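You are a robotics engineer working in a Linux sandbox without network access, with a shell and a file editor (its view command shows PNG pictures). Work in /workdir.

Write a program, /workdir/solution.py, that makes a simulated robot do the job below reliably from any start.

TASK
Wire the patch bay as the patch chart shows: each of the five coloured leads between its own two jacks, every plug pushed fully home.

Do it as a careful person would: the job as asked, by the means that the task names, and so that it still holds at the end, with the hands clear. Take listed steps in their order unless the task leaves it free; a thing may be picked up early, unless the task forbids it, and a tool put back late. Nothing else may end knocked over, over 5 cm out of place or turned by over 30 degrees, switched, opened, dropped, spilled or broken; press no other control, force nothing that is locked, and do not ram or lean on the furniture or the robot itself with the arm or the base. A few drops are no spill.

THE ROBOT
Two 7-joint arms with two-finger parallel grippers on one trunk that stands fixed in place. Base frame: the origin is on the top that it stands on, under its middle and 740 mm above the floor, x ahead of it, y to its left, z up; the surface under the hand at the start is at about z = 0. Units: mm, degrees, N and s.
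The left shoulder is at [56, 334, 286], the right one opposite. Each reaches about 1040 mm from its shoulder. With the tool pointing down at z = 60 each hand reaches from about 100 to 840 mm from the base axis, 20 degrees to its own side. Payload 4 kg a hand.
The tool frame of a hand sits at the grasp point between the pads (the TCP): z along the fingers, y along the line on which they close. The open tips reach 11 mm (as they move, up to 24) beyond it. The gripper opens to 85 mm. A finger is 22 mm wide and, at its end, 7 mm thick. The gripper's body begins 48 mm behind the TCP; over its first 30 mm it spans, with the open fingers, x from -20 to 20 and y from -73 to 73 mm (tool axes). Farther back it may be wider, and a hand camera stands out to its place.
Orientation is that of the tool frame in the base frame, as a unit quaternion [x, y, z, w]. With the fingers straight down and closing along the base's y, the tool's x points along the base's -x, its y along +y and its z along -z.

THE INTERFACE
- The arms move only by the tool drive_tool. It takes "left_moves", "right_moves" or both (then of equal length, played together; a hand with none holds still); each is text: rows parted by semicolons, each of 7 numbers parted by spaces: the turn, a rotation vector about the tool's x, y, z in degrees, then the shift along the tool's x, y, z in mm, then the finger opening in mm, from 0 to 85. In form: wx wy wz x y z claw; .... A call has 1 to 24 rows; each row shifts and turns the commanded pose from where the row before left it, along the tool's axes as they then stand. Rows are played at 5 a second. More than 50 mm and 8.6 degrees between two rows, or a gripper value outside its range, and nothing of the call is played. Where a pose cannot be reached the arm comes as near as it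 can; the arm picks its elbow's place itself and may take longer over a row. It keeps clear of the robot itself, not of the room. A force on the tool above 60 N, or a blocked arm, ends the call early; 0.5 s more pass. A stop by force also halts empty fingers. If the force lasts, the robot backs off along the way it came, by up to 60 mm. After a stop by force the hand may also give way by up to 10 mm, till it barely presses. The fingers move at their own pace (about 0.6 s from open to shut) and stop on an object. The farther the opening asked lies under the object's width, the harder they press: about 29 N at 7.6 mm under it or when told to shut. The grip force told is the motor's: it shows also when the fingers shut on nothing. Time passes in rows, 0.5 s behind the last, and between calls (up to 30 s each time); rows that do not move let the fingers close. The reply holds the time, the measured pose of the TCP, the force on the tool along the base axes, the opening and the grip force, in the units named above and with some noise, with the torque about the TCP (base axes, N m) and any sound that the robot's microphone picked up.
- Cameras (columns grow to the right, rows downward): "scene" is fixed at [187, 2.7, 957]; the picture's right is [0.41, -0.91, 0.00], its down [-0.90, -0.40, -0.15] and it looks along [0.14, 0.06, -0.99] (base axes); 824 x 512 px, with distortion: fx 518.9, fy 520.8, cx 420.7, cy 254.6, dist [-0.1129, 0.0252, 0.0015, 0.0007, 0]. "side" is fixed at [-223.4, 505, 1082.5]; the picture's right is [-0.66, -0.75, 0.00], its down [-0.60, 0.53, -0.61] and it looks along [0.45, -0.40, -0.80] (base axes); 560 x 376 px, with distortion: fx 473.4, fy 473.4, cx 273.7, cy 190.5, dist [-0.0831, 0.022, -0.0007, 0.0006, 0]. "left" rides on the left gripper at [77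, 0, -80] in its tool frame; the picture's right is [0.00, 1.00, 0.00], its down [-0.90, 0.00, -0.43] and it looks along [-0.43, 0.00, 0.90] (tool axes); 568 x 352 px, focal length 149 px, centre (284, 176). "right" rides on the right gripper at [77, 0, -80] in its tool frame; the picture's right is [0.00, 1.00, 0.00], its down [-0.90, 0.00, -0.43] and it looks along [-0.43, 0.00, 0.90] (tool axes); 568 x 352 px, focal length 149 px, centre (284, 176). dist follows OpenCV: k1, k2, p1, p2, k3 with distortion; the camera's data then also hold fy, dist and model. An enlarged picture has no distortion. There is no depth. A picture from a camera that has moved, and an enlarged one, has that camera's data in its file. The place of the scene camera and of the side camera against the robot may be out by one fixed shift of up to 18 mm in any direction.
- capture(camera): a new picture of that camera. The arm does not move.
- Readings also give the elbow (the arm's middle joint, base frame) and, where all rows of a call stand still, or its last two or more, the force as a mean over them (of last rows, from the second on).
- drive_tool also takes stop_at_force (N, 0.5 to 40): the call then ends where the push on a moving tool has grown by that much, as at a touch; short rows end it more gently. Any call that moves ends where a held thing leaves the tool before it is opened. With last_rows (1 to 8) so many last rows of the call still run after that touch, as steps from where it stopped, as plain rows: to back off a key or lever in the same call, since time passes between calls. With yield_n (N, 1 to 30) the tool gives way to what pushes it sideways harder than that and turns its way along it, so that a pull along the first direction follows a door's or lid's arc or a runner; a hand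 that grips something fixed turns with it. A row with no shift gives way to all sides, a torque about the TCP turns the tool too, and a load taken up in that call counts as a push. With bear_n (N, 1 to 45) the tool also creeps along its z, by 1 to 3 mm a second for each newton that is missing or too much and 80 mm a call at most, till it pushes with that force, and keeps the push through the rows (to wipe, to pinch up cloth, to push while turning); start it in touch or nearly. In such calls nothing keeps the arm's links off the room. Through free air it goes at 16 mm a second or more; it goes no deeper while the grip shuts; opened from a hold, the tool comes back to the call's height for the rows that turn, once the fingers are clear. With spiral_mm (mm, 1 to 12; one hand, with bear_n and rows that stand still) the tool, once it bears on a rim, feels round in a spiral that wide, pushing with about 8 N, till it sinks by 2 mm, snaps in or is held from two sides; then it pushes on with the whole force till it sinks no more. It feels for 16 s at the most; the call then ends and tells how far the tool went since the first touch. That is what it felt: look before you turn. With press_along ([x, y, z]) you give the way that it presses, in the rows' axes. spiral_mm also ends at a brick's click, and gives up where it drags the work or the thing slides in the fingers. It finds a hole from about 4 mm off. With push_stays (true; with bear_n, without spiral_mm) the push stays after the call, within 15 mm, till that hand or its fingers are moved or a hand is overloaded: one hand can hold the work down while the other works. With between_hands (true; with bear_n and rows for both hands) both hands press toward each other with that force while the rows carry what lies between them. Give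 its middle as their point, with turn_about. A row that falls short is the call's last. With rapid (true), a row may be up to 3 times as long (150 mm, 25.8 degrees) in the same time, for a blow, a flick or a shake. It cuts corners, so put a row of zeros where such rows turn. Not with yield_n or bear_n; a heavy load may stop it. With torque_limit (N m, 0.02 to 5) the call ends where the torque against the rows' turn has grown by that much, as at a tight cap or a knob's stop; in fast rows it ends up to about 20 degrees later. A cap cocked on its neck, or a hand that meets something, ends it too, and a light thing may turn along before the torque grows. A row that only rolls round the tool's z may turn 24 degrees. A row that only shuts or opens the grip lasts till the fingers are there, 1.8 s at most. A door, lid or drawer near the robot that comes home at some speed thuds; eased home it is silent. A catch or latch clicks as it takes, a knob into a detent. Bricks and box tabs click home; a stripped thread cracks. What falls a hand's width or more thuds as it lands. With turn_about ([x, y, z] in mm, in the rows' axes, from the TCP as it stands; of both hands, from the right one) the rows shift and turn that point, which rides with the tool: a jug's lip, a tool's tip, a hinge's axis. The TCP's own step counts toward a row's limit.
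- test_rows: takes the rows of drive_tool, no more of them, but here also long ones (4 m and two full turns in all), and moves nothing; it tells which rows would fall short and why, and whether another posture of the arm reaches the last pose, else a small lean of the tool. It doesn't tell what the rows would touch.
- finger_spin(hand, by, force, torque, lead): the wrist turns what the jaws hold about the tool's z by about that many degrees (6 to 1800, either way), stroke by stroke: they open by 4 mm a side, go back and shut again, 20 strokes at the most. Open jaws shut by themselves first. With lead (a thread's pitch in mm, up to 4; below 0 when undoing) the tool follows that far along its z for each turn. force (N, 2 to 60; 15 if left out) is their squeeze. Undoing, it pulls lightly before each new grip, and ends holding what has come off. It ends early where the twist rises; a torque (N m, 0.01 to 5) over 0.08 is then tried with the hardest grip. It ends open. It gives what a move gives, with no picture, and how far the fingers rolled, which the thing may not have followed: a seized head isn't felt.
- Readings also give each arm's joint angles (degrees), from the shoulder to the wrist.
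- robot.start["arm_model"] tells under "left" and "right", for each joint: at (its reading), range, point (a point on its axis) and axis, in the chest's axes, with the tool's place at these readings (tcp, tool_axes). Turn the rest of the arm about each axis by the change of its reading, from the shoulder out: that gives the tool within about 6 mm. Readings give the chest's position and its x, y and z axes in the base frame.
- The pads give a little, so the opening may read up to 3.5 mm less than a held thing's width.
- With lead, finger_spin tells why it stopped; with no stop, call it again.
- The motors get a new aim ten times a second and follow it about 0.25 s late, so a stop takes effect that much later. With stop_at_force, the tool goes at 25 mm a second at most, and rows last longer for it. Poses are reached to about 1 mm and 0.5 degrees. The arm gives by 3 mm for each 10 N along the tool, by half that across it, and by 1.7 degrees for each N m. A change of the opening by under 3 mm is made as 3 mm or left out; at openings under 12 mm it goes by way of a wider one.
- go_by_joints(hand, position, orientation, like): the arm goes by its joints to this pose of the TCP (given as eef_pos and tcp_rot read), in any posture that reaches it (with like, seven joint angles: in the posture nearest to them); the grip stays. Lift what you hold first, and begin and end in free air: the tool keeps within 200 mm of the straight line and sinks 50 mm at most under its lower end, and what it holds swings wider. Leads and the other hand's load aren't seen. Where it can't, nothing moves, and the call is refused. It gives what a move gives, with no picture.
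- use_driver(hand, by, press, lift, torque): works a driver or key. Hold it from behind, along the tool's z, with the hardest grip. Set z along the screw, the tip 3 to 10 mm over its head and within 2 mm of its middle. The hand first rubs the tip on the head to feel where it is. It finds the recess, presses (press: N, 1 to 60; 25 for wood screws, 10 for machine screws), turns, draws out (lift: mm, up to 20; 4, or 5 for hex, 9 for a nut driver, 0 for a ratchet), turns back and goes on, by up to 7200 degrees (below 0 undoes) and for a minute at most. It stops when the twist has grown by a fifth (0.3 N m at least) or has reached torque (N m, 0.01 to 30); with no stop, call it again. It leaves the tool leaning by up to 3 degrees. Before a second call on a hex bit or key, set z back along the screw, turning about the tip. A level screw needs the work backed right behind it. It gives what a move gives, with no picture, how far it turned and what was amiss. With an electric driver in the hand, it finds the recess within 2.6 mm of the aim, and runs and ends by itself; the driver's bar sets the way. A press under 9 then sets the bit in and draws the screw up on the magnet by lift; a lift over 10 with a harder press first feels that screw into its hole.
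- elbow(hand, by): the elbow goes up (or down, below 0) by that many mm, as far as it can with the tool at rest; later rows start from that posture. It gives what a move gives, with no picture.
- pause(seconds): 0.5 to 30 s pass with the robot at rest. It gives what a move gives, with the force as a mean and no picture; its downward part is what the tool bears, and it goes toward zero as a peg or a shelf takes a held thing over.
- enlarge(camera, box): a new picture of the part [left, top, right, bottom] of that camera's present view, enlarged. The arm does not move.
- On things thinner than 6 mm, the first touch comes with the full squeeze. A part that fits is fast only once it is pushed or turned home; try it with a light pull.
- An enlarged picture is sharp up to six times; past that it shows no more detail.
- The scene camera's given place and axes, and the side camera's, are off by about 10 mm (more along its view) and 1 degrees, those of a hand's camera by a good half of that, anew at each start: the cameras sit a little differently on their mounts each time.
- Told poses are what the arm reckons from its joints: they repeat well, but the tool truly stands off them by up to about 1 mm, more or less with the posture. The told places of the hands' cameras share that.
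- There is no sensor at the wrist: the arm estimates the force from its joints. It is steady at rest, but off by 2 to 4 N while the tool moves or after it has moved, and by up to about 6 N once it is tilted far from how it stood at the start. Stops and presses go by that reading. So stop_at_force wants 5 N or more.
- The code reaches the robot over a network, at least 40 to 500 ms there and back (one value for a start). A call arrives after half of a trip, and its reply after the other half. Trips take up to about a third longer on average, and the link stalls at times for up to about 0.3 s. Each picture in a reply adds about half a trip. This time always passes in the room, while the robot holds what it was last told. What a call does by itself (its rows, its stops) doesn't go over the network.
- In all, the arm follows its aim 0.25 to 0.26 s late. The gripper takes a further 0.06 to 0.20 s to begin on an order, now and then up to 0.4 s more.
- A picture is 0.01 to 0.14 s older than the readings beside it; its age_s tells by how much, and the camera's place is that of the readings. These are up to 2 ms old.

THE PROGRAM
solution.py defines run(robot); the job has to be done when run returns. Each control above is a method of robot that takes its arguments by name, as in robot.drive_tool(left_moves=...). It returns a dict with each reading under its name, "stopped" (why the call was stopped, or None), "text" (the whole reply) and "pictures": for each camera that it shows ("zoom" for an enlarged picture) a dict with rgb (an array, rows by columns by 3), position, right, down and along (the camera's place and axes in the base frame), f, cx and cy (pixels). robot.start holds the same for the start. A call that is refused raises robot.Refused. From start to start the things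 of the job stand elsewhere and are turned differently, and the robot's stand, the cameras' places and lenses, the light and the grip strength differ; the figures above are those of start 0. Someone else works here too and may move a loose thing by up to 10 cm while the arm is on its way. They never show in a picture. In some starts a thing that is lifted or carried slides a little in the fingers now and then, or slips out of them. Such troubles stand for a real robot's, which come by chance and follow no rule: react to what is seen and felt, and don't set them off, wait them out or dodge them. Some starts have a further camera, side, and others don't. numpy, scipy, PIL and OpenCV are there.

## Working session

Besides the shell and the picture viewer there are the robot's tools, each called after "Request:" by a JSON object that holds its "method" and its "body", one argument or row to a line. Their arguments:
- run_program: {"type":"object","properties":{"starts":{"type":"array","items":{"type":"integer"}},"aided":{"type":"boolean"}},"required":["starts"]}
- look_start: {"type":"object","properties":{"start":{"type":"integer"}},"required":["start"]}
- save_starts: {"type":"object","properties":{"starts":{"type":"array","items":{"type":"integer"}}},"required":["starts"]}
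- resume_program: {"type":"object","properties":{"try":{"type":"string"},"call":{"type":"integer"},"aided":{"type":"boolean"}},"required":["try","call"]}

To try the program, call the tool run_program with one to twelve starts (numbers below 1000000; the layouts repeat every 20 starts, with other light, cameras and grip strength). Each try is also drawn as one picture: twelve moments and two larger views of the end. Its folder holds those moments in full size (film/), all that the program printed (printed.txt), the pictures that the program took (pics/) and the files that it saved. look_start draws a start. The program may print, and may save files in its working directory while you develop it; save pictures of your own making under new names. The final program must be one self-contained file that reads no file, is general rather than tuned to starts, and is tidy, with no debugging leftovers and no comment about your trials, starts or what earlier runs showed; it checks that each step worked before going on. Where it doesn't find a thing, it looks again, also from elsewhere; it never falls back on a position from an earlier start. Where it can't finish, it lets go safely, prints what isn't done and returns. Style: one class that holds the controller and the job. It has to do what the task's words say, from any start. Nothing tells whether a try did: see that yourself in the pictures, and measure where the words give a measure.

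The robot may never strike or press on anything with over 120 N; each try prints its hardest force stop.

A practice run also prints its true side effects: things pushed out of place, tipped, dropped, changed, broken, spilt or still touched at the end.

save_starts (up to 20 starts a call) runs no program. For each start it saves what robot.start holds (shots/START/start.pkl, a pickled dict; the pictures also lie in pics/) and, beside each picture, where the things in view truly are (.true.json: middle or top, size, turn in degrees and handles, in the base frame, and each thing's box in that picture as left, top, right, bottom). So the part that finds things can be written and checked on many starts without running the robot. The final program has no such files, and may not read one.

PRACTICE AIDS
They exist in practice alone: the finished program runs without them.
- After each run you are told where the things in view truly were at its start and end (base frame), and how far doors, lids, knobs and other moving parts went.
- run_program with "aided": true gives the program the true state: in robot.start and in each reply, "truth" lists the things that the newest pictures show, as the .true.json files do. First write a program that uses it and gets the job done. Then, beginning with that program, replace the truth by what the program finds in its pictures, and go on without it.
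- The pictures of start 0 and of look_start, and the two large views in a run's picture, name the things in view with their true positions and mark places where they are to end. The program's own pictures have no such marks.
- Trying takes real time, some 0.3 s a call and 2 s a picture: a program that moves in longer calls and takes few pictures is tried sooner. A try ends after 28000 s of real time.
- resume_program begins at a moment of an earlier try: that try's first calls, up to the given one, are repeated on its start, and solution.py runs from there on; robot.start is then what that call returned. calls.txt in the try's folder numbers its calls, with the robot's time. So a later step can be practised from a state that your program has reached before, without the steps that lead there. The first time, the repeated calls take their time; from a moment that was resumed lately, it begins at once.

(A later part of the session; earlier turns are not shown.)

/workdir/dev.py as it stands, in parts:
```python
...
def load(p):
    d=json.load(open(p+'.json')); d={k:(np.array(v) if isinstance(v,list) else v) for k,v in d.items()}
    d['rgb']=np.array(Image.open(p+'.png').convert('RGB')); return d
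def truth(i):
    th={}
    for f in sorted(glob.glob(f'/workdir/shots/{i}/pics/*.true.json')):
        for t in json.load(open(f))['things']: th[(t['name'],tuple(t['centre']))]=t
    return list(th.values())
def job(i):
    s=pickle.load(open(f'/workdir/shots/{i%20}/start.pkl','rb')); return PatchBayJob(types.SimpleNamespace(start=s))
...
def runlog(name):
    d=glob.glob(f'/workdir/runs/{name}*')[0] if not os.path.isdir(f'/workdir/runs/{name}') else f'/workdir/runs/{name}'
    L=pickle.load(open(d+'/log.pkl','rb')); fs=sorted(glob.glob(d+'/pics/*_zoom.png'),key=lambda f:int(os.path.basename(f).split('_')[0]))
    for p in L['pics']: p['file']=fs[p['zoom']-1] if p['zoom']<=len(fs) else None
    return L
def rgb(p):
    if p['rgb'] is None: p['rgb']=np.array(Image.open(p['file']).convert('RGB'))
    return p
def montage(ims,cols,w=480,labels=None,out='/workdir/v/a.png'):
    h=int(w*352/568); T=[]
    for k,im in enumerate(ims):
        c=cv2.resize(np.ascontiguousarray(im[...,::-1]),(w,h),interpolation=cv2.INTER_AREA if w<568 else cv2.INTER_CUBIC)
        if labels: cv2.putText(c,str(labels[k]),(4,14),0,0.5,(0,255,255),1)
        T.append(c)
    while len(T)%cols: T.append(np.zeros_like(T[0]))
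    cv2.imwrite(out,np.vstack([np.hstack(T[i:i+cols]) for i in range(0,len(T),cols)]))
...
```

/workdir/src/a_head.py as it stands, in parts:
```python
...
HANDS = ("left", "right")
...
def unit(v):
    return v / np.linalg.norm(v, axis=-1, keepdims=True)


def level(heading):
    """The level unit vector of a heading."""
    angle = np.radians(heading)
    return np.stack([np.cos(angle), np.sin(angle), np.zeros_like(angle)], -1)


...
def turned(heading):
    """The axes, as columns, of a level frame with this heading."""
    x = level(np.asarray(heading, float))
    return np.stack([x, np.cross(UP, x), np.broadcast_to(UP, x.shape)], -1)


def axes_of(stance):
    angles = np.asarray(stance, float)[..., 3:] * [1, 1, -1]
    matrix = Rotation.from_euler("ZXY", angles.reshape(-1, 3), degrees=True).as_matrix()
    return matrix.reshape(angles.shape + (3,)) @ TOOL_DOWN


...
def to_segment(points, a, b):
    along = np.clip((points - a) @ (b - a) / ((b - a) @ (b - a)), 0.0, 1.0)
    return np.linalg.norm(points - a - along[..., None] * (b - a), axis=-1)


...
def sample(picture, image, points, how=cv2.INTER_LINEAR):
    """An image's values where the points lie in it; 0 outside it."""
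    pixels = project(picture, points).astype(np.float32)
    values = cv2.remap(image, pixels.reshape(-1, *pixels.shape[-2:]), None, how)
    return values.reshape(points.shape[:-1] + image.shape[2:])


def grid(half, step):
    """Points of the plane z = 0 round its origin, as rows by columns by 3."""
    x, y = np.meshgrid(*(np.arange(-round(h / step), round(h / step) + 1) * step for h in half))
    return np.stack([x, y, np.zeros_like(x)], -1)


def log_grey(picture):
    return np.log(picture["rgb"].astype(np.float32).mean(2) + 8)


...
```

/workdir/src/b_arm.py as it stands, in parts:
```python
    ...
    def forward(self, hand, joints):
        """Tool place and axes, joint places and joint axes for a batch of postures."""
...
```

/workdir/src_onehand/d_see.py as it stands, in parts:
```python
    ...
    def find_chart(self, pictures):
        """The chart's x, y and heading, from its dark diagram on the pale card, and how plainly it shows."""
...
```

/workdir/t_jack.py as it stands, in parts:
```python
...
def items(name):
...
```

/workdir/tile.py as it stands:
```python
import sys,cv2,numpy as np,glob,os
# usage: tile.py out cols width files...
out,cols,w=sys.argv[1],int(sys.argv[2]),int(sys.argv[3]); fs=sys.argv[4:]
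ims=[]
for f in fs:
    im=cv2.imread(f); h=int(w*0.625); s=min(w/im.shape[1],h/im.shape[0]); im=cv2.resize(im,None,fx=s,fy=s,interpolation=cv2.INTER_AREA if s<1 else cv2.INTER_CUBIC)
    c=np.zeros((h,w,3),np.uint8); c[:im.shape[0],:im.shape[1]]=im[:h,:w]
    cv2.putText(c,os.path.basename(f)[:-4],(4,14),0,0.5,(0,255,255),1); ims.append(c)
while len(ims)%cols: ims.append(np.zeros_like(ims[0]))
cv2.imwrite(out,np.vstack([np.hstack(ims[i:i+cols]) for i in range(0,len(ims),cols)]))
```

```bash
cd /workdir; cat > t_sw.py <<'E'
from dev import *
J=job(1); out=pickle.load(open('runs/021_start21/swings.pkl','rb'))
for q0,q,ok,qe,t in sorted(out,key=lambda o:o[2]):
    js=np.linspace(q0,q,40); p,a,_,_=J.forward('left',js)
    dev=to_segment(p,p[0],p[-1]+.01).max(); sink=min(p[0,2],p[-1,2])-p[:,2].min()
    R=Rotation.from_matrix(a); tot=np.degrees((R[:-1].inv()*R[1:]).magnitude().sum()); net=np.degrees((R[0].inv()*R[-1]).magnitude())
    tilt=np.degrees(np.arccos(-a[:,2,2])); upv=a[:,2,:]  # world up in tool axes
    du=np.degrees(np.arccos(np.clip(upv@upv[0],-1,1))); du1=np.degrees(np.arccos(np.clip(upv@upv[-1],-1,1)))
    print(ok,'dq',np.degrees(q-q0).round().astype(int),'dev %.0f sink %.0f rot %.0f net %.0f tilt %.0f..%.0f  upchange %.0f end %.0f minboth %.0f t%.1f'%(dev,sink,tot,net,tilt.min(),tilt.max(),du.max(),du[-1],np.minimum(du,du1).max(),t))
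E
python t_sw.py
```

```text
False dq [-104   -7  -59   27  -39   -6 -248] dev 25 sink 15 rot 298 net 72 tilt 8..45  upchange 35 end 35 minboth 32 t0.0
False dq [ -84  -32  -28   35  -36   -5 -271] dev 41 sink 2 rot 323 net 51 tilt 10..45  upchange 35 end 35 minboth 35 t0.0
False dq [ -14   -8    1   21  -42   -1 -254] dev 26 sink 18 rot 272 net 99 tilt 9..45  upchange 35 end 35 minboth 31 t0.0
False dq [  42   -9   35    6   -4    4 -304] dev 6 sink 0 rot 298 net 63 tilt 10..10  upchange 20 end 0 minboth 20 t0.0
False dq [-106  -27  -45   32  -44   10 -255] dev 49 sink 6 rot 306 net 65 tilt 8..45  upchange 35 end 35 minboth 35 t0.0
False dq [ -14   21   20  -36  -41   33 -261] dev 16 sink 11 rot 306 net 66 tilt 10..45  upchange 65 end 35 minboth 33 t0.0
False dq [ -51   19  -18  -30  -37   35 -237] dev 25 sink 20 rot 283 net 87 tilt 7..45  upchange 62 end 35 minboth 31 t0.0
False dq [ -63   11  -15  -39  -47   28 -267] dev 24 sink 0 rot 322 net 51 tilt 10..45  upchange 67 end 35 minboth 34 t0.0
False dq [ -76    9  -59  -37  -50   33 -231] dev 23 sink 0 rot 260 net 109 tilt 7..45  upchange 61 end 35 minboth 31 t0.0
False dq [ -27  -29    1   13  -49  -19 -261] dev 38 sink 25 rot 313 net 62 tilt 31..45  upchange 76 end 0 minboth 76 t0.0
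False dq [ -38   -8   -9  -24  -51    8 -195] dev 36 sink 19 rot 207 net 160 tilt 1..45  upchange 50 end 35 minboth 26 t0.0
False dq [  60    5   55  -17  -33   32 -287] dev 16 sink 8 rot 299 net 75 tilt 10..45  upchange 69 end 35 minboth 36 t0.0
False dq [ -32   13  -19  -23  -40   44 -204] dev 35 sink 24 rot 232 net 136 tilt 4..45  upchange 56 end 35 minboth 29 t0.0
False dq [  32  -22   53   -1  -26    6 -291] dev 12 sink 0 rot 335 net 36 tilt 43..45  upchange 88 end 0 minboth 88 t0.0
False dq [ -12   12   32  -30  -65   14 -209] dev 44 sink 19 rot 254 net 113 tilt 3..45  upchange 54 end 35 minboth 27 t0.0
False dq [ 16   1 -26  -8  41  34 282] dev 31 sink 5 rot 331 net 40 tilt 36..45  upchange 81 end 0 minboth 81 t0.0
False dq [ 68  16  30 -27  16  43 307] dev 24 sink 19 rot 344 net 39 tilt 10..45  upchange 69 end 35 minboth 36 t0.0
False dq [ 73  15  39 -40  24  60 265] dev 14 sink 6 rot 293 net 78 tilt 9..45  upchange 63 end 35 minboth 31 t0.0
False dq [ 15  46  10 -57 -12  54 327] dev 33 sink 0 rot 341 net 41 tilt 10..45  upchange 71 end 35 minboth 37 t0.0
False dq [ 49   4   1 -15  52  31 283] dev 10 sink 7 rot 335 net 34 tilt 36..45  upchange 81 end 0 minboth 81 t0.0
False dq [-111   22 -101  -37   -2   56  261] dev 17 sink 0 rot 269 net 112 tilt 10..45  upchange 73 end 35 minboth 39 t0.0
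False dq [ 57   3  49  -3   6   1 245] dev 11 sink 0 rot 254 net 107 tilt 4..10  upchange 14 end 0 minboth 14 t0.0
True dq [ 24 -13  82  -3 -63 -11  91] dev 36 sink 24 rot 70 net 59 tilt 10..45  upchange 36 end 35 minboth 24 t209.3
True dq [ -79  -10  -76   15    9   12 -135] dev 20 sink 0 rot 143 net 142 tilt 1..10  upchange 10 end 0 minboth 9 t9.7
True dq [ 26  -7  -9  18  30 -45  87] dev 40 sink 13 rot 136 net 135 tilt 10..45  upchange 35 end 35 minboth 22 t5.4
True dq [ -27   10   22  -20  -36   47 -124] dev 45 sink 18 rot 184 net 179 tilt 6..45  upchange 41 end 35 minboth 24 t8.7
True dq [ 70  -6  13  21  47 -35 103] dev 39 sink 23 rot 169 net 168 tilt 9..45  upchange 35 end 35 minboth 23 t6.3
True dq [-96 -33 -58   9 -65 -20  76] dev 58 sink 3 rot 42 net 29 tilt 34..45  upchange 13 end 0 minboth 13 t6.8
True dq [ 86  36  61 -24  57  28 -62] dev 47 sink 0 rot 46 net 36 tilt 36..45  upchange 12 end 0 minboth 12 t5.1
True dq [ 44  28  79  -3 -27  25 -22] dev 64 sink 24 rot 68 net 64 tilt 40..45  upchange 10 end 0 minboth 9 t5.0
True dq [-72  -9 -51 -24 -20   7 -35] dev 32 sink 22 rot 59 net 59 tilt 10..45  upchange 35 end 35 minboth 18 t5.5
True dq [-17 -30 -63  43  38 -55  75] dev 25 sink 19 rot 133 net 131 tilt 8..45  upchange 35 end 35 minboth 21 t5.0
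True dq [ 95   6  74  -2  15  31 -43] dev 16 sink 8 rot 32 net 29 tilt 40..45  upchange 5 end 0 minboth 5 t7.1
True dq [-122   11  -84  -27  -43   23  -95] dev 21 sink 14 rot 140 net 139 tilt 10..45  upchange 36 end 35 minboth 23 t7.7
True dq [ 35   6  72 -13 -22   1 -61] dev 8 sink 0 rot 89 net 89 tilt 10..11  upchange 2 end 0 minboth 1 t4.2
True dq [-56 -15 -79   7   9  -2 -46] dev 14 sink 0 rot 28 net 27 tilt 10..14  upchange 4 end 0 minboth 4 t4.4
True dq [ 79 -32  67  44  18 -57 -47] dev 14 sink 0 rot 62 net 52 tilt 10..45  upchange 35 end 35 minboth 23 t5.3
True dq [ -97   50 -119  -48   15   52   -5] dev 72 sink 2 rot 60 net 37 tilt 9..45  upchange 39 end 35 minboth 24 t9.2
True dq [ 33  20  34 -11 -35   6  78] dev 3 sink 0 rot 92 net 91 tilt 10..45  upchange 35 end 35 minboth 20 t5.6
True dq [ 43 -28  43  21  20   0  78] dev 40 sink 18 rot 83 net 82 tilt 10..45  upchange 35 end 35 minboth 18 t5.0
```

```bash
cd /workdir; ls shots/1/pics shots/2/pics shots/5/pics; python tile.py v/a.png 2 760 shots/1/pics/000_scene.png shots/1/pics/000_side.png shots/1/pics/000_right.png shots/1/pics/000_left.png runs/019_start21/film/06_449s.png runs/019_start21/film/11_1393s.png 2>&1 | tail -3; cat shots/1/pics/000_scene.true.json | python -c "
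import json,sys
d=json.load(sys.stdin)
for t in d['things']: print({k:v for k,v in t.items() if k!='box'})"
```

```text
shots/1/pics:
000_left.json
000_left.png
000_left.true.json
000_right.json
000_right.png
000_right.true.json
000_scene.json
000_scene.png
000_scene.true.json
000_side.json
000_side.png
000_side.true.json

shots/2/pics:
000_left.json
000_left.png
000_left.true.json
000_right.json
000_right.png
000_right.true.json
000_scene.json
000_scene.png
000_scene.true.json
000_side.json
000_side.png
000_side.true.json

shots/5/pics:
000_left.json
000_left.png
000_left.true.json
000_right.json
000_right.png
000_right.true.json
000_scene.json
000_scene.png
000_scene.true.json
000_side.json
000_side.png
000_side.true.json
{'name': 'red patch lead', 'centre': [521.0, 441.0, 3.0], 'corners': [[442.0, 490.0, 7.0], [443.0, 485.0, 7.0], [574.0, 392.0, 2.0], [590.0, 411.0, 2.0]], 'top_z': 7.0}
{'name': 'red plug', 'centre': [476.0, 532.0, 7.0], 'size': [14.0, 14.0, 76.0], 'yaw': -172.0, 'tilt': 90, 'foot_top_z': [0.0, 14.0]}
{'name': 'red plug', 'centre': [437.0, 526.0, 7.0], 'size': [14.0, 14.0, 76.0], 'yaw': -172.0, 'tilt': 90, 'foot_top_z': [0.0, 14.0]}
{'name': 'yellow patch lead', 'centre': [305.0, 82.0, 3.0], 'corners': [[247.0, 146.0, 7.0], [224.0, 114.0, 7.0], [355.0, 31.0, 2.0], [373.0, 56.0, 2.0]], 'top_z': 7.0}
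{'name': 'yellow plug', 'centre': [218.0, 167.0, 7.0], 'size': [14.0, 14.0, 76.0], 'yaw': -125.0, 'tilt': 90, 'foot_top_z': [0.0, 14.0]}
{'name': 'yellow plug', 'centre': [195.0, 135.0, 7.0], 'size': [14.0, 14.0, 76.0], 'yaw': -125.0, 'tilt': 90, 'foot_top_z': [0.0, 14.0]}
{'name': 'blue patch lead', 'centre': [218.0, 52.0, 3.0], 'corners': [[154.0, 110.0, 7.0], [135.0, 74.0, 7.0], [271.0, 6.0, 2.0], [285.0, 34.0, 2.0]], 'top_z': 7.0}
{'name': 'blue plug', 'centre': [122.0, 127.0, 7.0], 'size': [14.0, 14.0, 76.0], 'yaw': -118.0, 'tilt': 90, 'foot_top_z': [0.0, 14.0]}
{'name': 'blue plug', 'centre': [103.0, 91.0, 7.0], 'size': [14.0, 14.0, 76.0], 'yaw': -118.0, 'tilt': 90, 'foot_top_z': [0.0, 14.0]}
{'name': 'green patch lead', 'centre': [533.0, 132.0, 3.0], 'corners': [[456.0, 92.0, 7.0], [482.0, 62.0, 7.0], [595.0, 170.0, 2.0], [573.0, 191.0, 2.0]], 'top_z': 7.0}
{'name': 'green plug', 'centre': [428.0, 69.0, 7.0], 'size': [14.0, 14.0, 76.0], 'yaw': -49.0, 'tilt': 90, 'foot_top_z': [0.0, 14.0]}
{'name': 'green plug', 'centre': [455.0, 39.0, 7.0], 'size': [14.0, 14.0, 76.0], 'yaw': -49.0, 'tilt': 90, 'foot_top_z': [0.0, 14.0]}
{'name': 'white patch lead', 'centre': [545.0, 294.0, 3.0], 'corners': [[499.0, 367.0, 7.0], [555.0, 222.0, 2.0], [584.0, 234.0, 2.0], [536.0, 380.0, 7.0]], 'top_z': 7.0}
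{'name': 'white plug', 'centre': [524.0, 414.0, 7.0], 'size': [14.0, 14.0, 76.0], 'yaw': -161.0, 'tilt': 91, 'foot_top_z': [0.0, 15.0]}
{'name': 'white plug', 'centre': [486.0, 401.0, 7.0], 'size': [14.0, 14.0, 76.0], 'yaw': -159.0, 'tilt': 90, 'foot_top_z': [0.0, 14.0]}
{'name': 'patch chart', 'centre': [574.0, -30.0, 133.0], 'size': [420.0, 193.0, 265.0], 'yaw': -134.0, 'tilt': 0, 'foot_top_z': [0.0, 265.0]}
```

View /workdir/v/a.png

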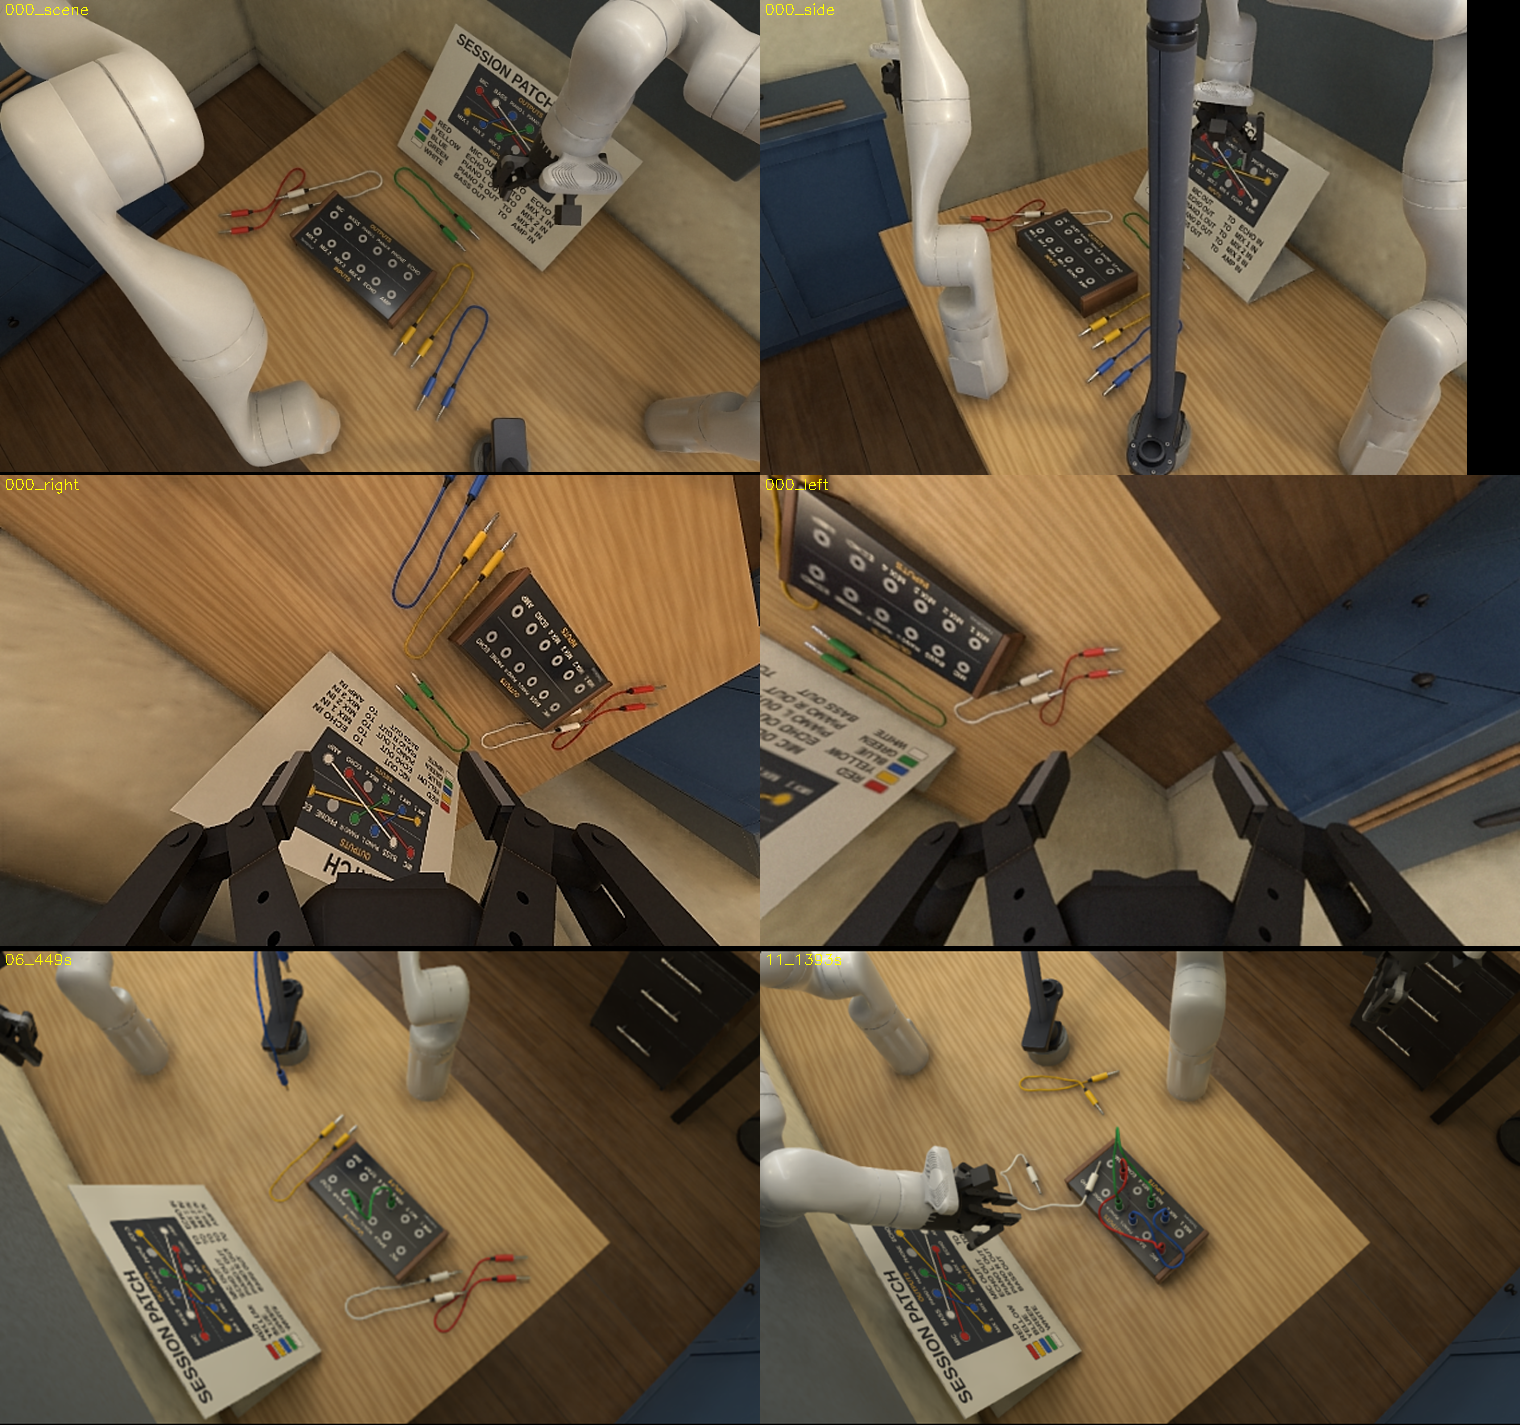

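```bash
cd /workdir; python tile.py v/a.png 2 824 shots/1/pics/000_scene.png shots/1/pics/000_side.png shots/2/pics/000_scene.png shots/2/pics/000_side.png shots/0/pics/000_scene.png shots/0/pics/000_side.png 2>&1 | tail -3
```

```text
(no output)
```

View /workdir/v/a.png

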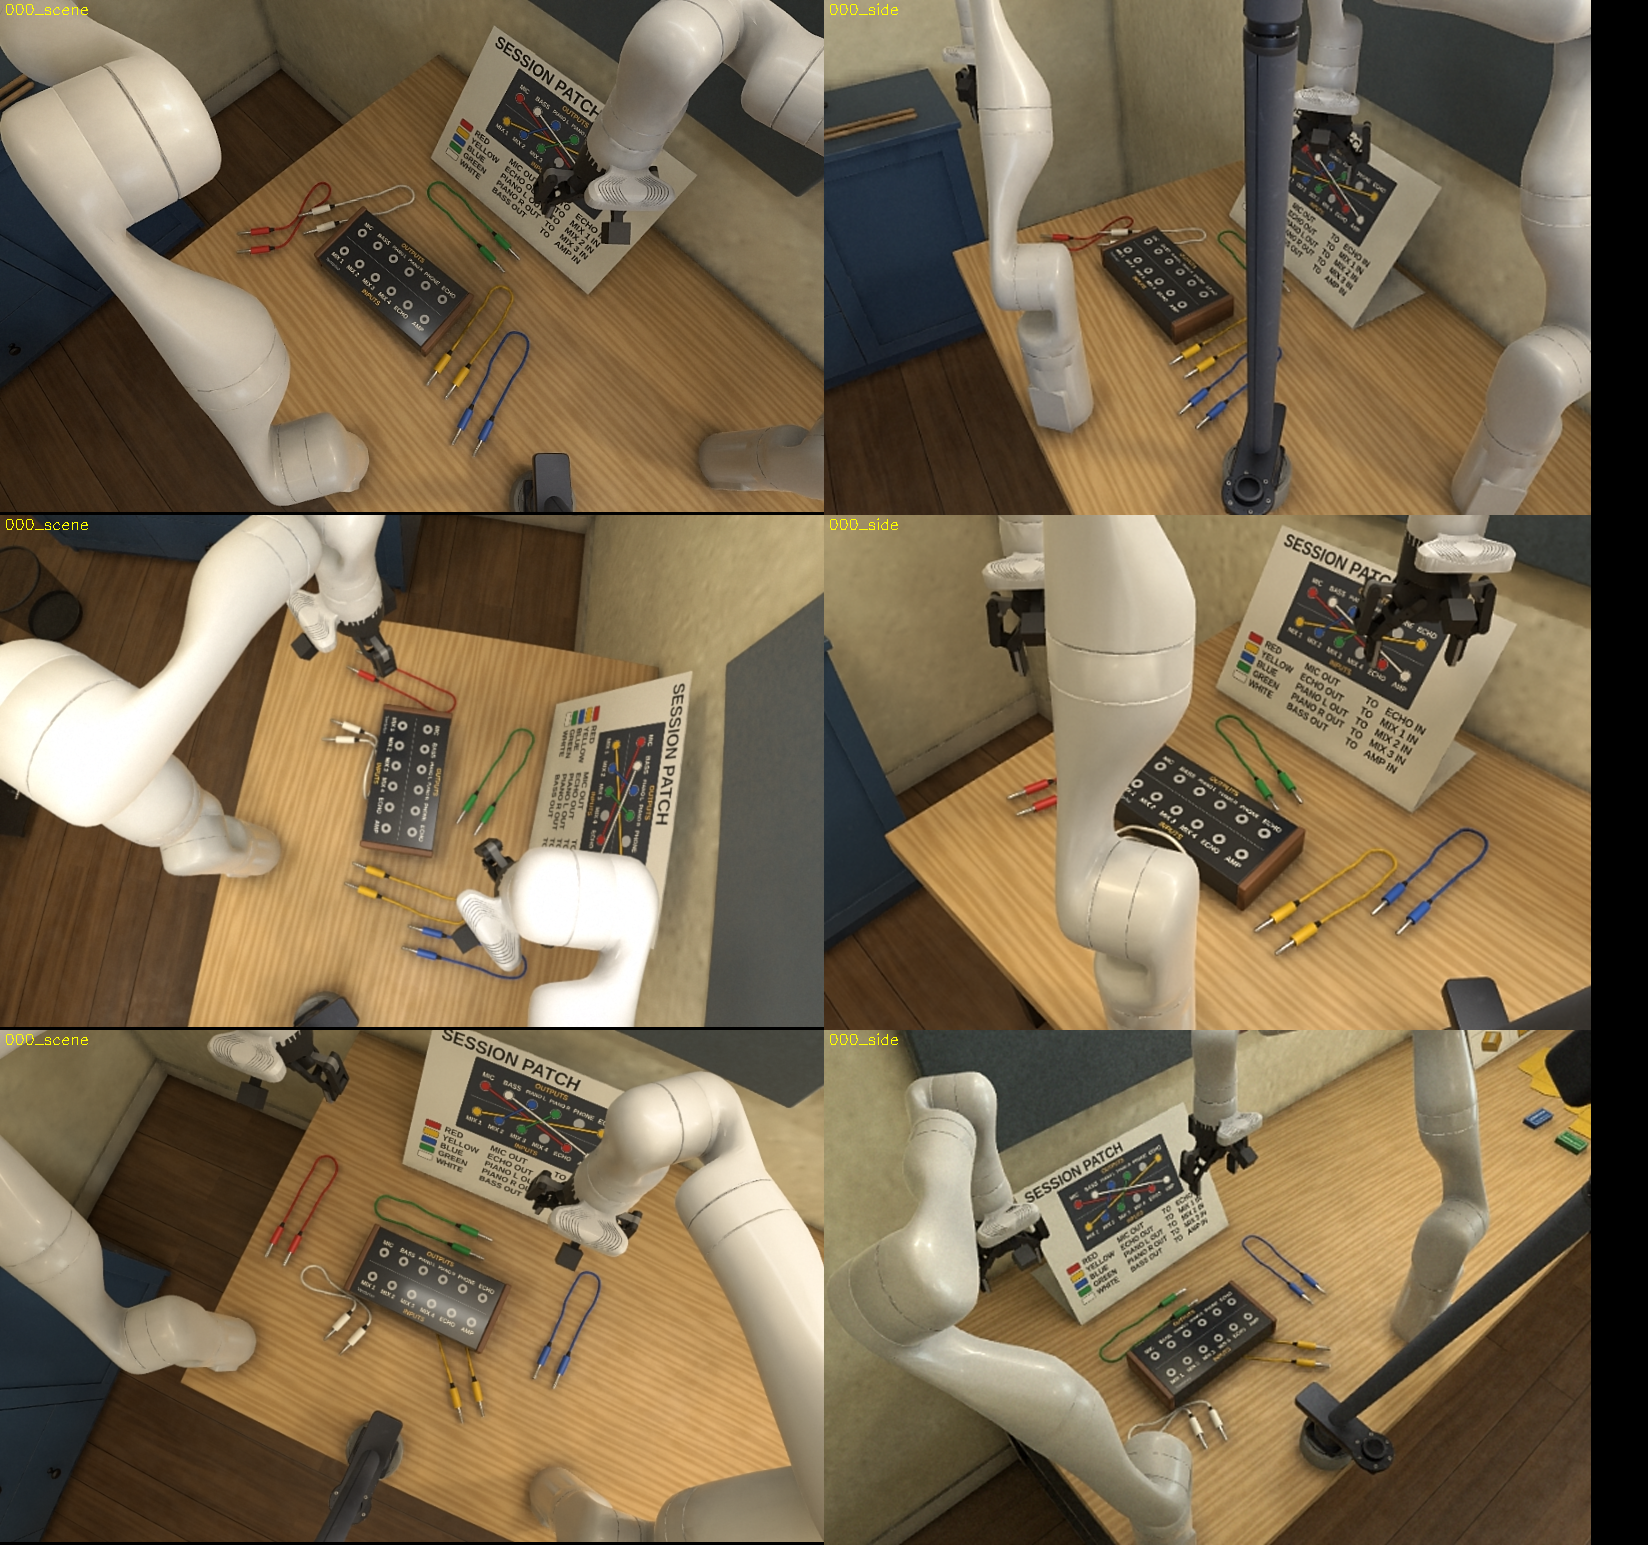

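```bash
cd /workdir; cat > t_wall.py <<'E'
from dev import *
def ray(p,px):
    K=np.array([[p['f'],0,p['cx']],[0,p.get('fy',p['f']),p['cy']],[0,0,1]]); x,y=cv2.undistortPoints(np.array([[px]],float),K,np.array(p.get('dist',[0]*5),float))[0,0]
    return unit(p['along']+x*p['right']+y*p['down'])
def on(p,px,z=0): r=ray(p,px); return p['position']+r*(z-p['position'][2])/r[2]
def chart(i):
    t=[t for t in truth(i) if t['name']=='patch chart'][0]; return t
def rel(i,q): t=chart(i); return ((q-np.r_[t['centre'][:2],0])@turned(t['yaw'])).round()
def P(i,n): return {k:(np.array(v) if isinstance(v,list) else v) for k,v in job(i).robot.start['pictures'][n].items()}
for i,edge,ps,pd in ((1,[(440,57),(700,268),(822,363)],[(575,33),(797,195)],[(1360,88),(1525,162)]),
                     (2,[(657,150)],[(727,150),(706,508)],[(1365,25),(1589,70)]),
                     (0,[(785,175),(822,195)],[(590,2),(790,78)],[(1000,115),(1185,42)])):
    s,d=P(i,'scene'),P(i,'side'); print(i,chart(i)['centre'],chart(i)['yaw'])
    print(' desk edge',[rel(i,on(s,e)).tolist() for e in edge])
    pd=[((x-824)/1.37,y/1.37) for x,y in pd]; n=np.cross(ray(d,pd[0]),ray(d,pd[1]))
    print(' panel edge',[rel(i,s['position']+ray(s,e)*((d['position']-s['position'])@n)/(ray(s,e)@n)).tolist() for e in ps])
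r=P(1,'right'); print([rel(1,on(r,e)).tolist() for e in ((0,37),(100,97),(217,168))])
J=job(1); q=np.radians([[-43.9, 22.2, -117.4, 94.7, 21.0, 96.4, 170.8]]); print([rel(1,x).tolist() for x in J.forward('right',q)[2][0]])
for st in ([399.8,9.1,393.3,-67.1,2,-40.8],[385.1,76.6,263.2,92.3,-0.9,34.7]):
    st=np.array(st); print([rel(1,st[:3]-k*axes_of(st)[:,2]).tolist() for k in (0,150,310)])
for i in range(20):
    t=chart(i); J=job(i); c,_=None,None
    print(i,t['centre'],t['yaw'],pickle.load(open('bays.pkl','rb'))[i].round(), rel(i,np.array([60,-330,0.])),rel(i,np.array([60,330,0.])))
E
python t_wall.py
```

```text
1 [574.0, -30.0, 133.0] -134.0
 desk edge [[-408.0, 113.0, 0.0], [332.0, 105.0, 0.0], [619.0, 120.0, 0.0]]
 panel edge [[-54.0, 15.0, 386.0], [305.0, -33.0, 432.0]]Traceback (most recent call last):
  File "/workdir/t_wall.py", line 13, in <module>
    s,d=P(i,'scene'),P(i,'side'); print(i,chart(i)['centre'],chart(i)['yaw'])
                                          ~~~~~^^^
  File "/workdir/t_wall.py", line 7, in chart
    t=[t for t in truth(i) if t['name']=='patch chart'][0]; return t
      ~~~~~~~~~~~~~~~~~~~~~~~~~~~~~~~~~~~~~~~~~~~~~~~~~^^^
IndexError: list index out of range
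```

```bash
cd /workdir; python - <<'E'
s=open('t_wall.py').read()
s=s.replace("    t=[t for t in truth(i) if t['name']=='patch chart'][0]; return t","""    t=[t for t in truth(i) if t['name']=='patch chart']
    if t: return t[0]
    J=job(i); J.bay=pickle.load(open('bays.pkl','rb'))[i]; c,_=J.find_chart(list(J.robot.start['pictures'].values()))
    return {'centre':list((np.r_[c[:2],0]+66*level(c[2]+90)).round())+['est'],'yaw':round(c[2])}""").replace("def chart","import functools\n@functools.cache\ndef chart")
open('t_wall.py','w').write(s)
E
python t_wall.py
```

```text
1 [574.0, -30.0, 133.0] -134.0
 desk edge [[-408.0, 113.0, 0.0], [332.0, 105.0, 0.0], [619.0, 120.0, 0.0]]
 panel edge [[-54.0, 15.0, 386.0], [305.0, -33.0, 432.0]]
2 [np.float64(586.0), np.float64(22.0), np.float64(0.0), 'est'] -139
 desk edge [[-359.0, 117.0, 0.0]]
 panel edge [[-257.0, 138.0, 243.0], [262.0, 120.0, 343.0]]
0 [609.0, -27.0, 133.0] -89.0
 desk edge [[521.0, 153.0, 0.0], [608.0, 146.0, 0.0]]
 panel edge [[6.0, 132.0, 266.0], [429.0, 295.0, 88.0]]
[[680.0, 102.0, 0.0], [500.0, 78.0, 0.0], [203.0, 42.0, -0.0]]
[[573.0, -161.0, 157.0], [578.0, -161.0, 286.0], [584.0, -82.0, 480.0], [587.0, -8.0, 677.0], [406.0, -108.0, 700.0], [312.0, -157.0, 710.0], [313.0, -152.0, 543.0]]
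[[93.0, -152.0, 393.0], [135.0, -64.0, 507.0], [180.0, 31.0, 628.0]]
[[55.0, -210.0, 263.0], [115.0, -150.0, 387.0], [179.0, -85.0, 518.0]]
0 [609.0, -27.0, 133.0] -89.0 [302.  43. -90.] [ 293. -554.    0.] [-367. -543.    0.]
1 [574.0, -30.0, 133.0] -134.0 [ 383.  257. -130.] [ 573. -161.    0.] [  98. -620.    0.]
2 [np.float64(586.0), np.float64(22.0), np.float64(0.0), 'est'] -139 [ 373.  272. -134.] [628. -79.   0.] [ 195. -578.    0.]
3 [586.0, 69.0, 133.0] -91.0 [231.  35. -83.] [ 408. -519.    0.] [-252. -530.    0.]
4 [572.0, 73.0, 133.0] -90.0 [250.  52. -99.] [ 403. -512.    0.] [-257. -512.    0.]
5 [np.float64(625.0), np.float64(112.0), np.float64(0.0), 'est'] -135 [ 415.  342. -132.] [712. -87.   0.] [ 245. -554.    0.]
6 [587.0, 138.0, 133.0] -88.0 [311.  40. -88.] [ 449. -543.    0.] [-210. -520.    0.]
7 [528.0, -39.0, 133.0] -128.0 [ 384.  231. -140.] [ 517. -190.    0.] [  -3. -596.    0.]
8 [527.0, -20.0, 133.0] -131.0 [ 376.  244. -139.] [ 540. -149.    0.] [  42. -582.    0.]
9 [587.0, -69.0, 133.0] -90.0 [245.  34. -90.] [ 261. -527.    0.] [-399. -527.    0.]
10 [np.float64(536.0), np.float64(109.0), np.float64(0.0), 'est'] -91 [312.  38. -86.] [ 447. -468.    0.] [-213. -480.    0.]
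11 [607.0, 73.0, 133.0] -133.0 [ 406.  345. -136.] [ 668. -125.    0.] [ 185. -575.    0.]
12 [598.0, -30.0, 133.0] -96.0 [265.  39. -88.] [ 355. -504.    0.] [-302. -573.    0.]
13 [np.float64(613.0), np.float64(85.0), np.float64(0.0), 'est'] -136 [ 383.  243. -131.] [686. -86.   0.] [ 228. -560.    0.]
14 [584.0, -17.0, 133.0] -93.0 [238.  46. -84.] [ 340. -507.    0.] [-319. -541.    0.]
15 [607.0, 12.0, 133.0] -134.0 [ 358.  276. -125.] [ 626. -156.    0.] [ 151. -614.    0.]
16 [585.0, 111.0, 133.0] -89.0 [269.  32. -88.] [ 432. -533.    0.] [-228. -521.    0.]
17 [543.0, 148.0, 133.0] -89.0 [268. 100. -88.] [ 469. -491.    0.] [-190. -480.    0.]
18 [629.0, -14.0, 133.0] -91.0 [ 270.   48. -106.] [ 326. -563.    0.] [-334. -575.    0.]
19 [568.0, -1.0, 133.0] -94.0 [270.  39. -90.] [ 364. -484.    0.] [-295. -530.    0.]
```

```bash
cd /workdir; cat > t_wall2.py <<'E'
from dev import *
B=pickle.load(open('bays.pkl','rb')); T=[]; C={}
for i in range(20):
    J=job(i); J.bay=B[i]; P=J.robot.start['pictures']; c,_=J.find_chart(list(P.values())); C[i]=c
    pts=np.r_[c[:2],0]+(grid((750,450),4)[::-1]+[150,-130,0])@turned(c[2]).T
    p=P['scene']; im=sample(p,p['rgb'],pts).copy()
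    row=lambda y:int((320-y)/4)
    cv2.line(im,(0,row(193)),(1000,row(193)),(0,255,0),1)
    for h in HANDS:
        x,y,_=(J.models[h]['points'][1]-np.r_[c[:2],0])@turned(c[2]); cv2.circle(im,(int((x+600)/4),row(y)),4,(255,0,0),-1)
    cv2.putText(im,'%d %.0f'%(i,c[2]),(4,16),0,0.6,(255,255,0),2); T.append(im[...,::-1])
cv2.imwrite('v/a.png',np.vstack([np.hstack(T[i:i+4]) for i in range(0,20,4)])); pickle.dump(C,open('charts.pkl','wb'))
E
python t_wall2.py
```

```text
(no output)
```

View /workdir/v/a.png

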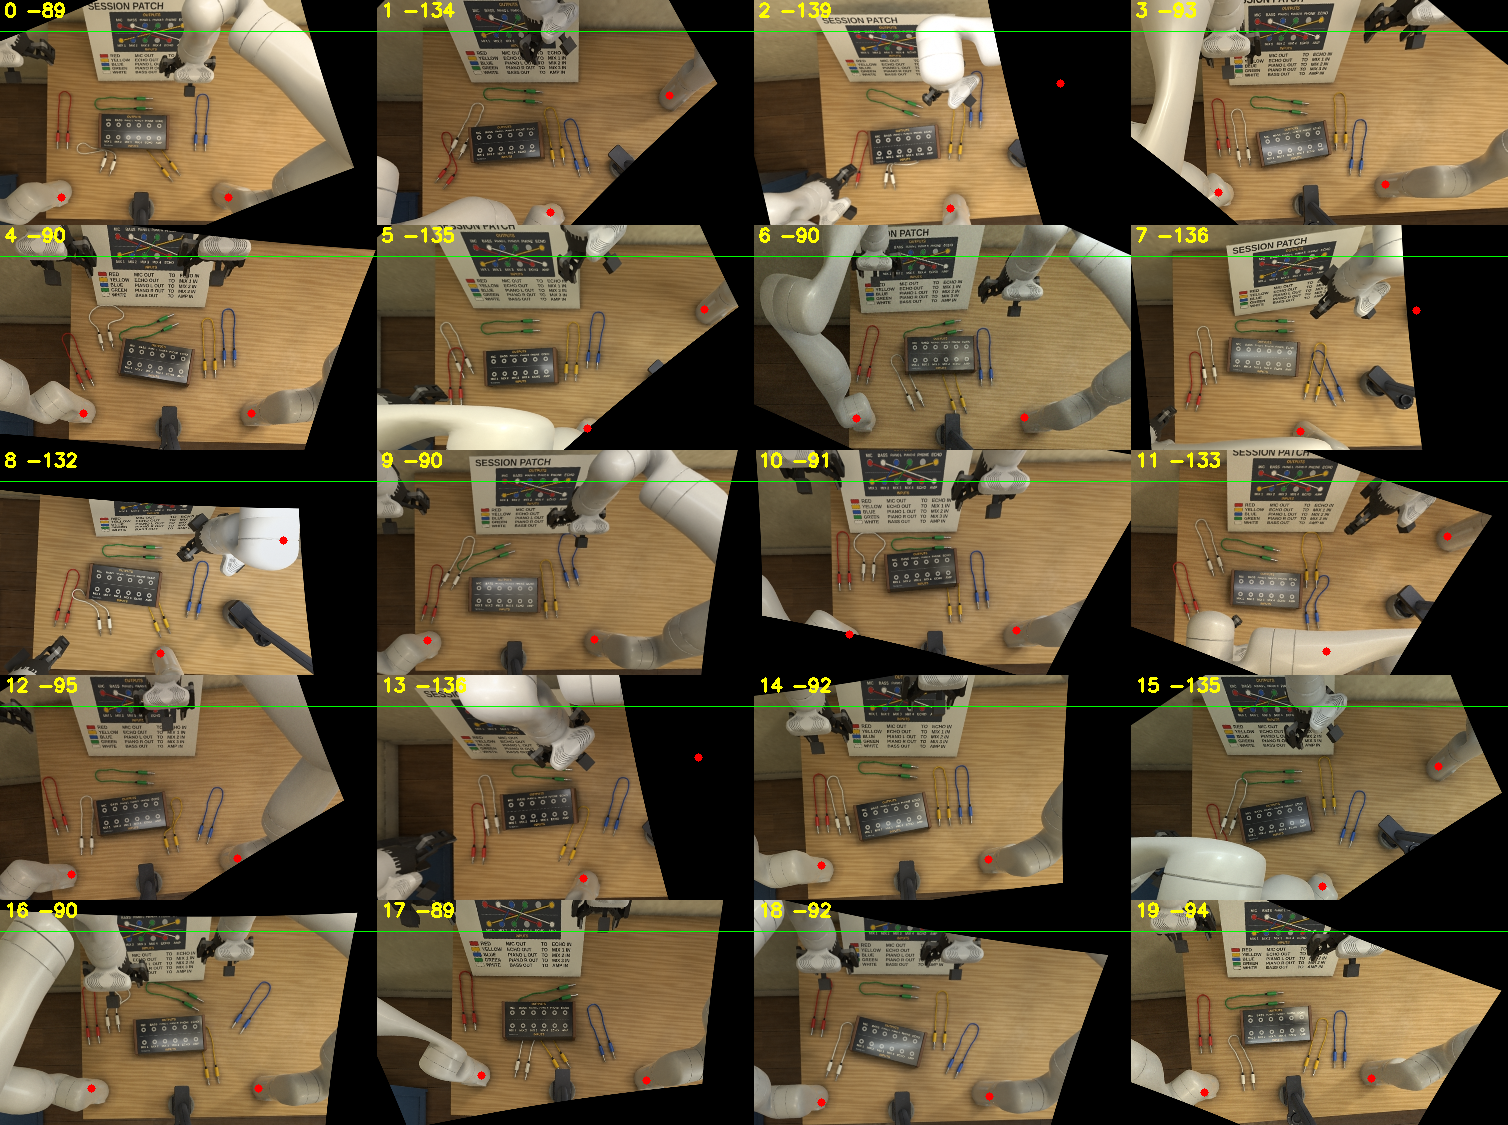

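```bash
cd /workdir; cat > t_wall3.py <<'E'
from dev import *
B=pickle.load(open('bays.pkl','rb')); C=pickle.load(open('charts.pkl','rb'))
for i in range(20):
    J=job(i); P=J.robot.start['pictures']; c=C[i]; out=[]
    for n,p in P.items():
        pts=np.r_[c[:2],0]+(grid((600,300),2)+[100,-150,0])@turned(c[2]).T
        g=sample(p,log_grey(p),pts); seen=cv2.erode((g>0).astype(np.float32),np.ones((15,15)))
        g=cv2.GaussianBlur(g,(0,0),1.5); gx,gy=cv2.Scharr(g,-1,1,0),cv2.Scharr(g,-1,0,1)
        z=(gx+1j*gy)**2; zs=cv2.GaussianBlur(z.real,(0,0),6)+1j*cv2.GaussianBlur(z.imag,(0,0),6); e=cv2.GaussianBlur(np.abs(z),(0,0),6)
        ang=np.degrees(np.angle(-zs))/2; ok=(np.abs(zs)>0.6*e)&(seen>0)&(np.abs(ang)<14)
        out.append('%s %.1f (%d)'%(n,c[2]+np.median(ang[ok]),ok.sum()/1000))
    print(i,'%.1f'%c[2],*out)
E
python t_wall3.py
```

```text
0 -89.5 scene -93.6 (81) right -92.9 (70) left -90.5 (43) side -92.8 (82)
1 -134.1 scene -137.3 (80) right -137.4 (62) left -135.9 (29) side -138.8 (58)
2 -138.6 scene -138.1 (56) right -139.2 (52) left -138.1 (32) side -138.4 (31)
3 -92.7 scene -93.1 (82) right -93.5 (75) left -91.1 (58) side -92.8 (46)
4 -89.6 scene -93.6 (85) right -92.7 (80) left -91.8 (60) side -93.3 (75)
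5 -134.8 scene -137.4 (88) right -138.2 (76) left -136.3 (45) side -136.4 (83)
6 -90.0 scene -92.7 (69) right -93.2 (86) left -90.4 (48) side -90.8 (31)
7 -135.7 scene -137.8 (60) right -138.4 (55) left -138.7 (22) side -137.3 (56)
8 -132.2 scene -137.7 (58) right -138.6 (56) left -138.7 (36) side -137.6 (64)
9 -89.9 scene -92.6 (89) right -92.7 (71) left -90.6 (38) side -92.7 (66)
10 -90.8 scene -92.5 (90) right -92.5 (72) left -90.1 (39) side -93.3 (42)
11 -133.2 scene -136.4 (70) right -137.7 (62) left -137.4 (35) side -136.3 (83)
12 -95.0 scene -93.3 (78) right -94.1 (81) left -93.5 (46) side -93.8 (43)
13 -136.5 scene -138.4 (56) right -138.6 (65) left -137.8 (40) side -136.7 (55)
14 -92.1 scene -92.3 (83) right -93.2 (71) left -92.7 (41) side -94.2 (44)
15 -135.4 scene -138.3 (88) right -137.1 (64) left -133.9 (26) side -135.4 (63)
16 -90.2 scene -92.1 (80) right -92.6 (58) left -92.2 (85) side -94.1 (40)
17 -88.6 scene -92.9 (87) right -92.4 (61) left -90.3 (49) side -93.8 (45)
18 -91.8 scene -94.1 (90) right -92.9 (71) left -92.6 (48) side -94.4 (37)
19 -94.2 scene -93.1 (77) right -93.4 (89) left -92.7 (46) side -93.9 (44)
```

```bash
cd /workdir; python - <<'E'
from dev import *
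L=runlog('019_start21'); print([(p['call'],p['hand'][0],p['tag'][0] if isinstance(p['tag'],tuple) else p['tag']) for p in L['pics'] if 95<p['call']<345])
P=[p for p in L['pics'] if p['call'] in (122,123,132,133,268,269,283,284,302,303,214,216)]
montage([rgb(p)['rgb'] for p in P],3,540,[p['call'] for p in P])
E
```

```text
[(100, 'r', 'hang'), (102, 'r', 'hang'), (105, 'r', 'hang'), (107, 'r', 'hang'), (112, 'l', 'hold'), (113, 'l', None), (122, 'r', 'hold'), (123, 'r', None), (132, 'r', 'hold'), (133, 'r', None), (147, 'l', None), (149, 'l', None), (168, 'r', 'hang'), (170, 'r', 'hang'), (175, 'l', 'hold'), (176, 'l', None), (185, 'r', 'hold'), (186, 'r', None), (188, 'r', 'hold'), (189, 'r', None), (201, 'l', None), (203, 'l', None), (215, 'r', 'hang'), (217, 'r', 'hang'), (220, 'r', 'hang'), (222, 'r', 'hang'), (227, 'l', 'hold'), (228, 'l', None), (237, 'r', 'hold'), (238, 'r', None), (249, 'l', None), (251, 'l', None), (263, 'r', 'hang'), (265, 'r', 'hang'), (270, 'l', 'hold'), (271, 'l', None), (283, 'l', 'hold'), (284, 'l', None), (302, 'l', 'hold'), (303, 'l', None), (323, 'l', 'hang'), (325, 'l', 'hang'), (336, 'l', 'hang'), (338, 'l', 'hang'), (341, 'l', 'hang'), (343, 'l', 'hang')]
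```

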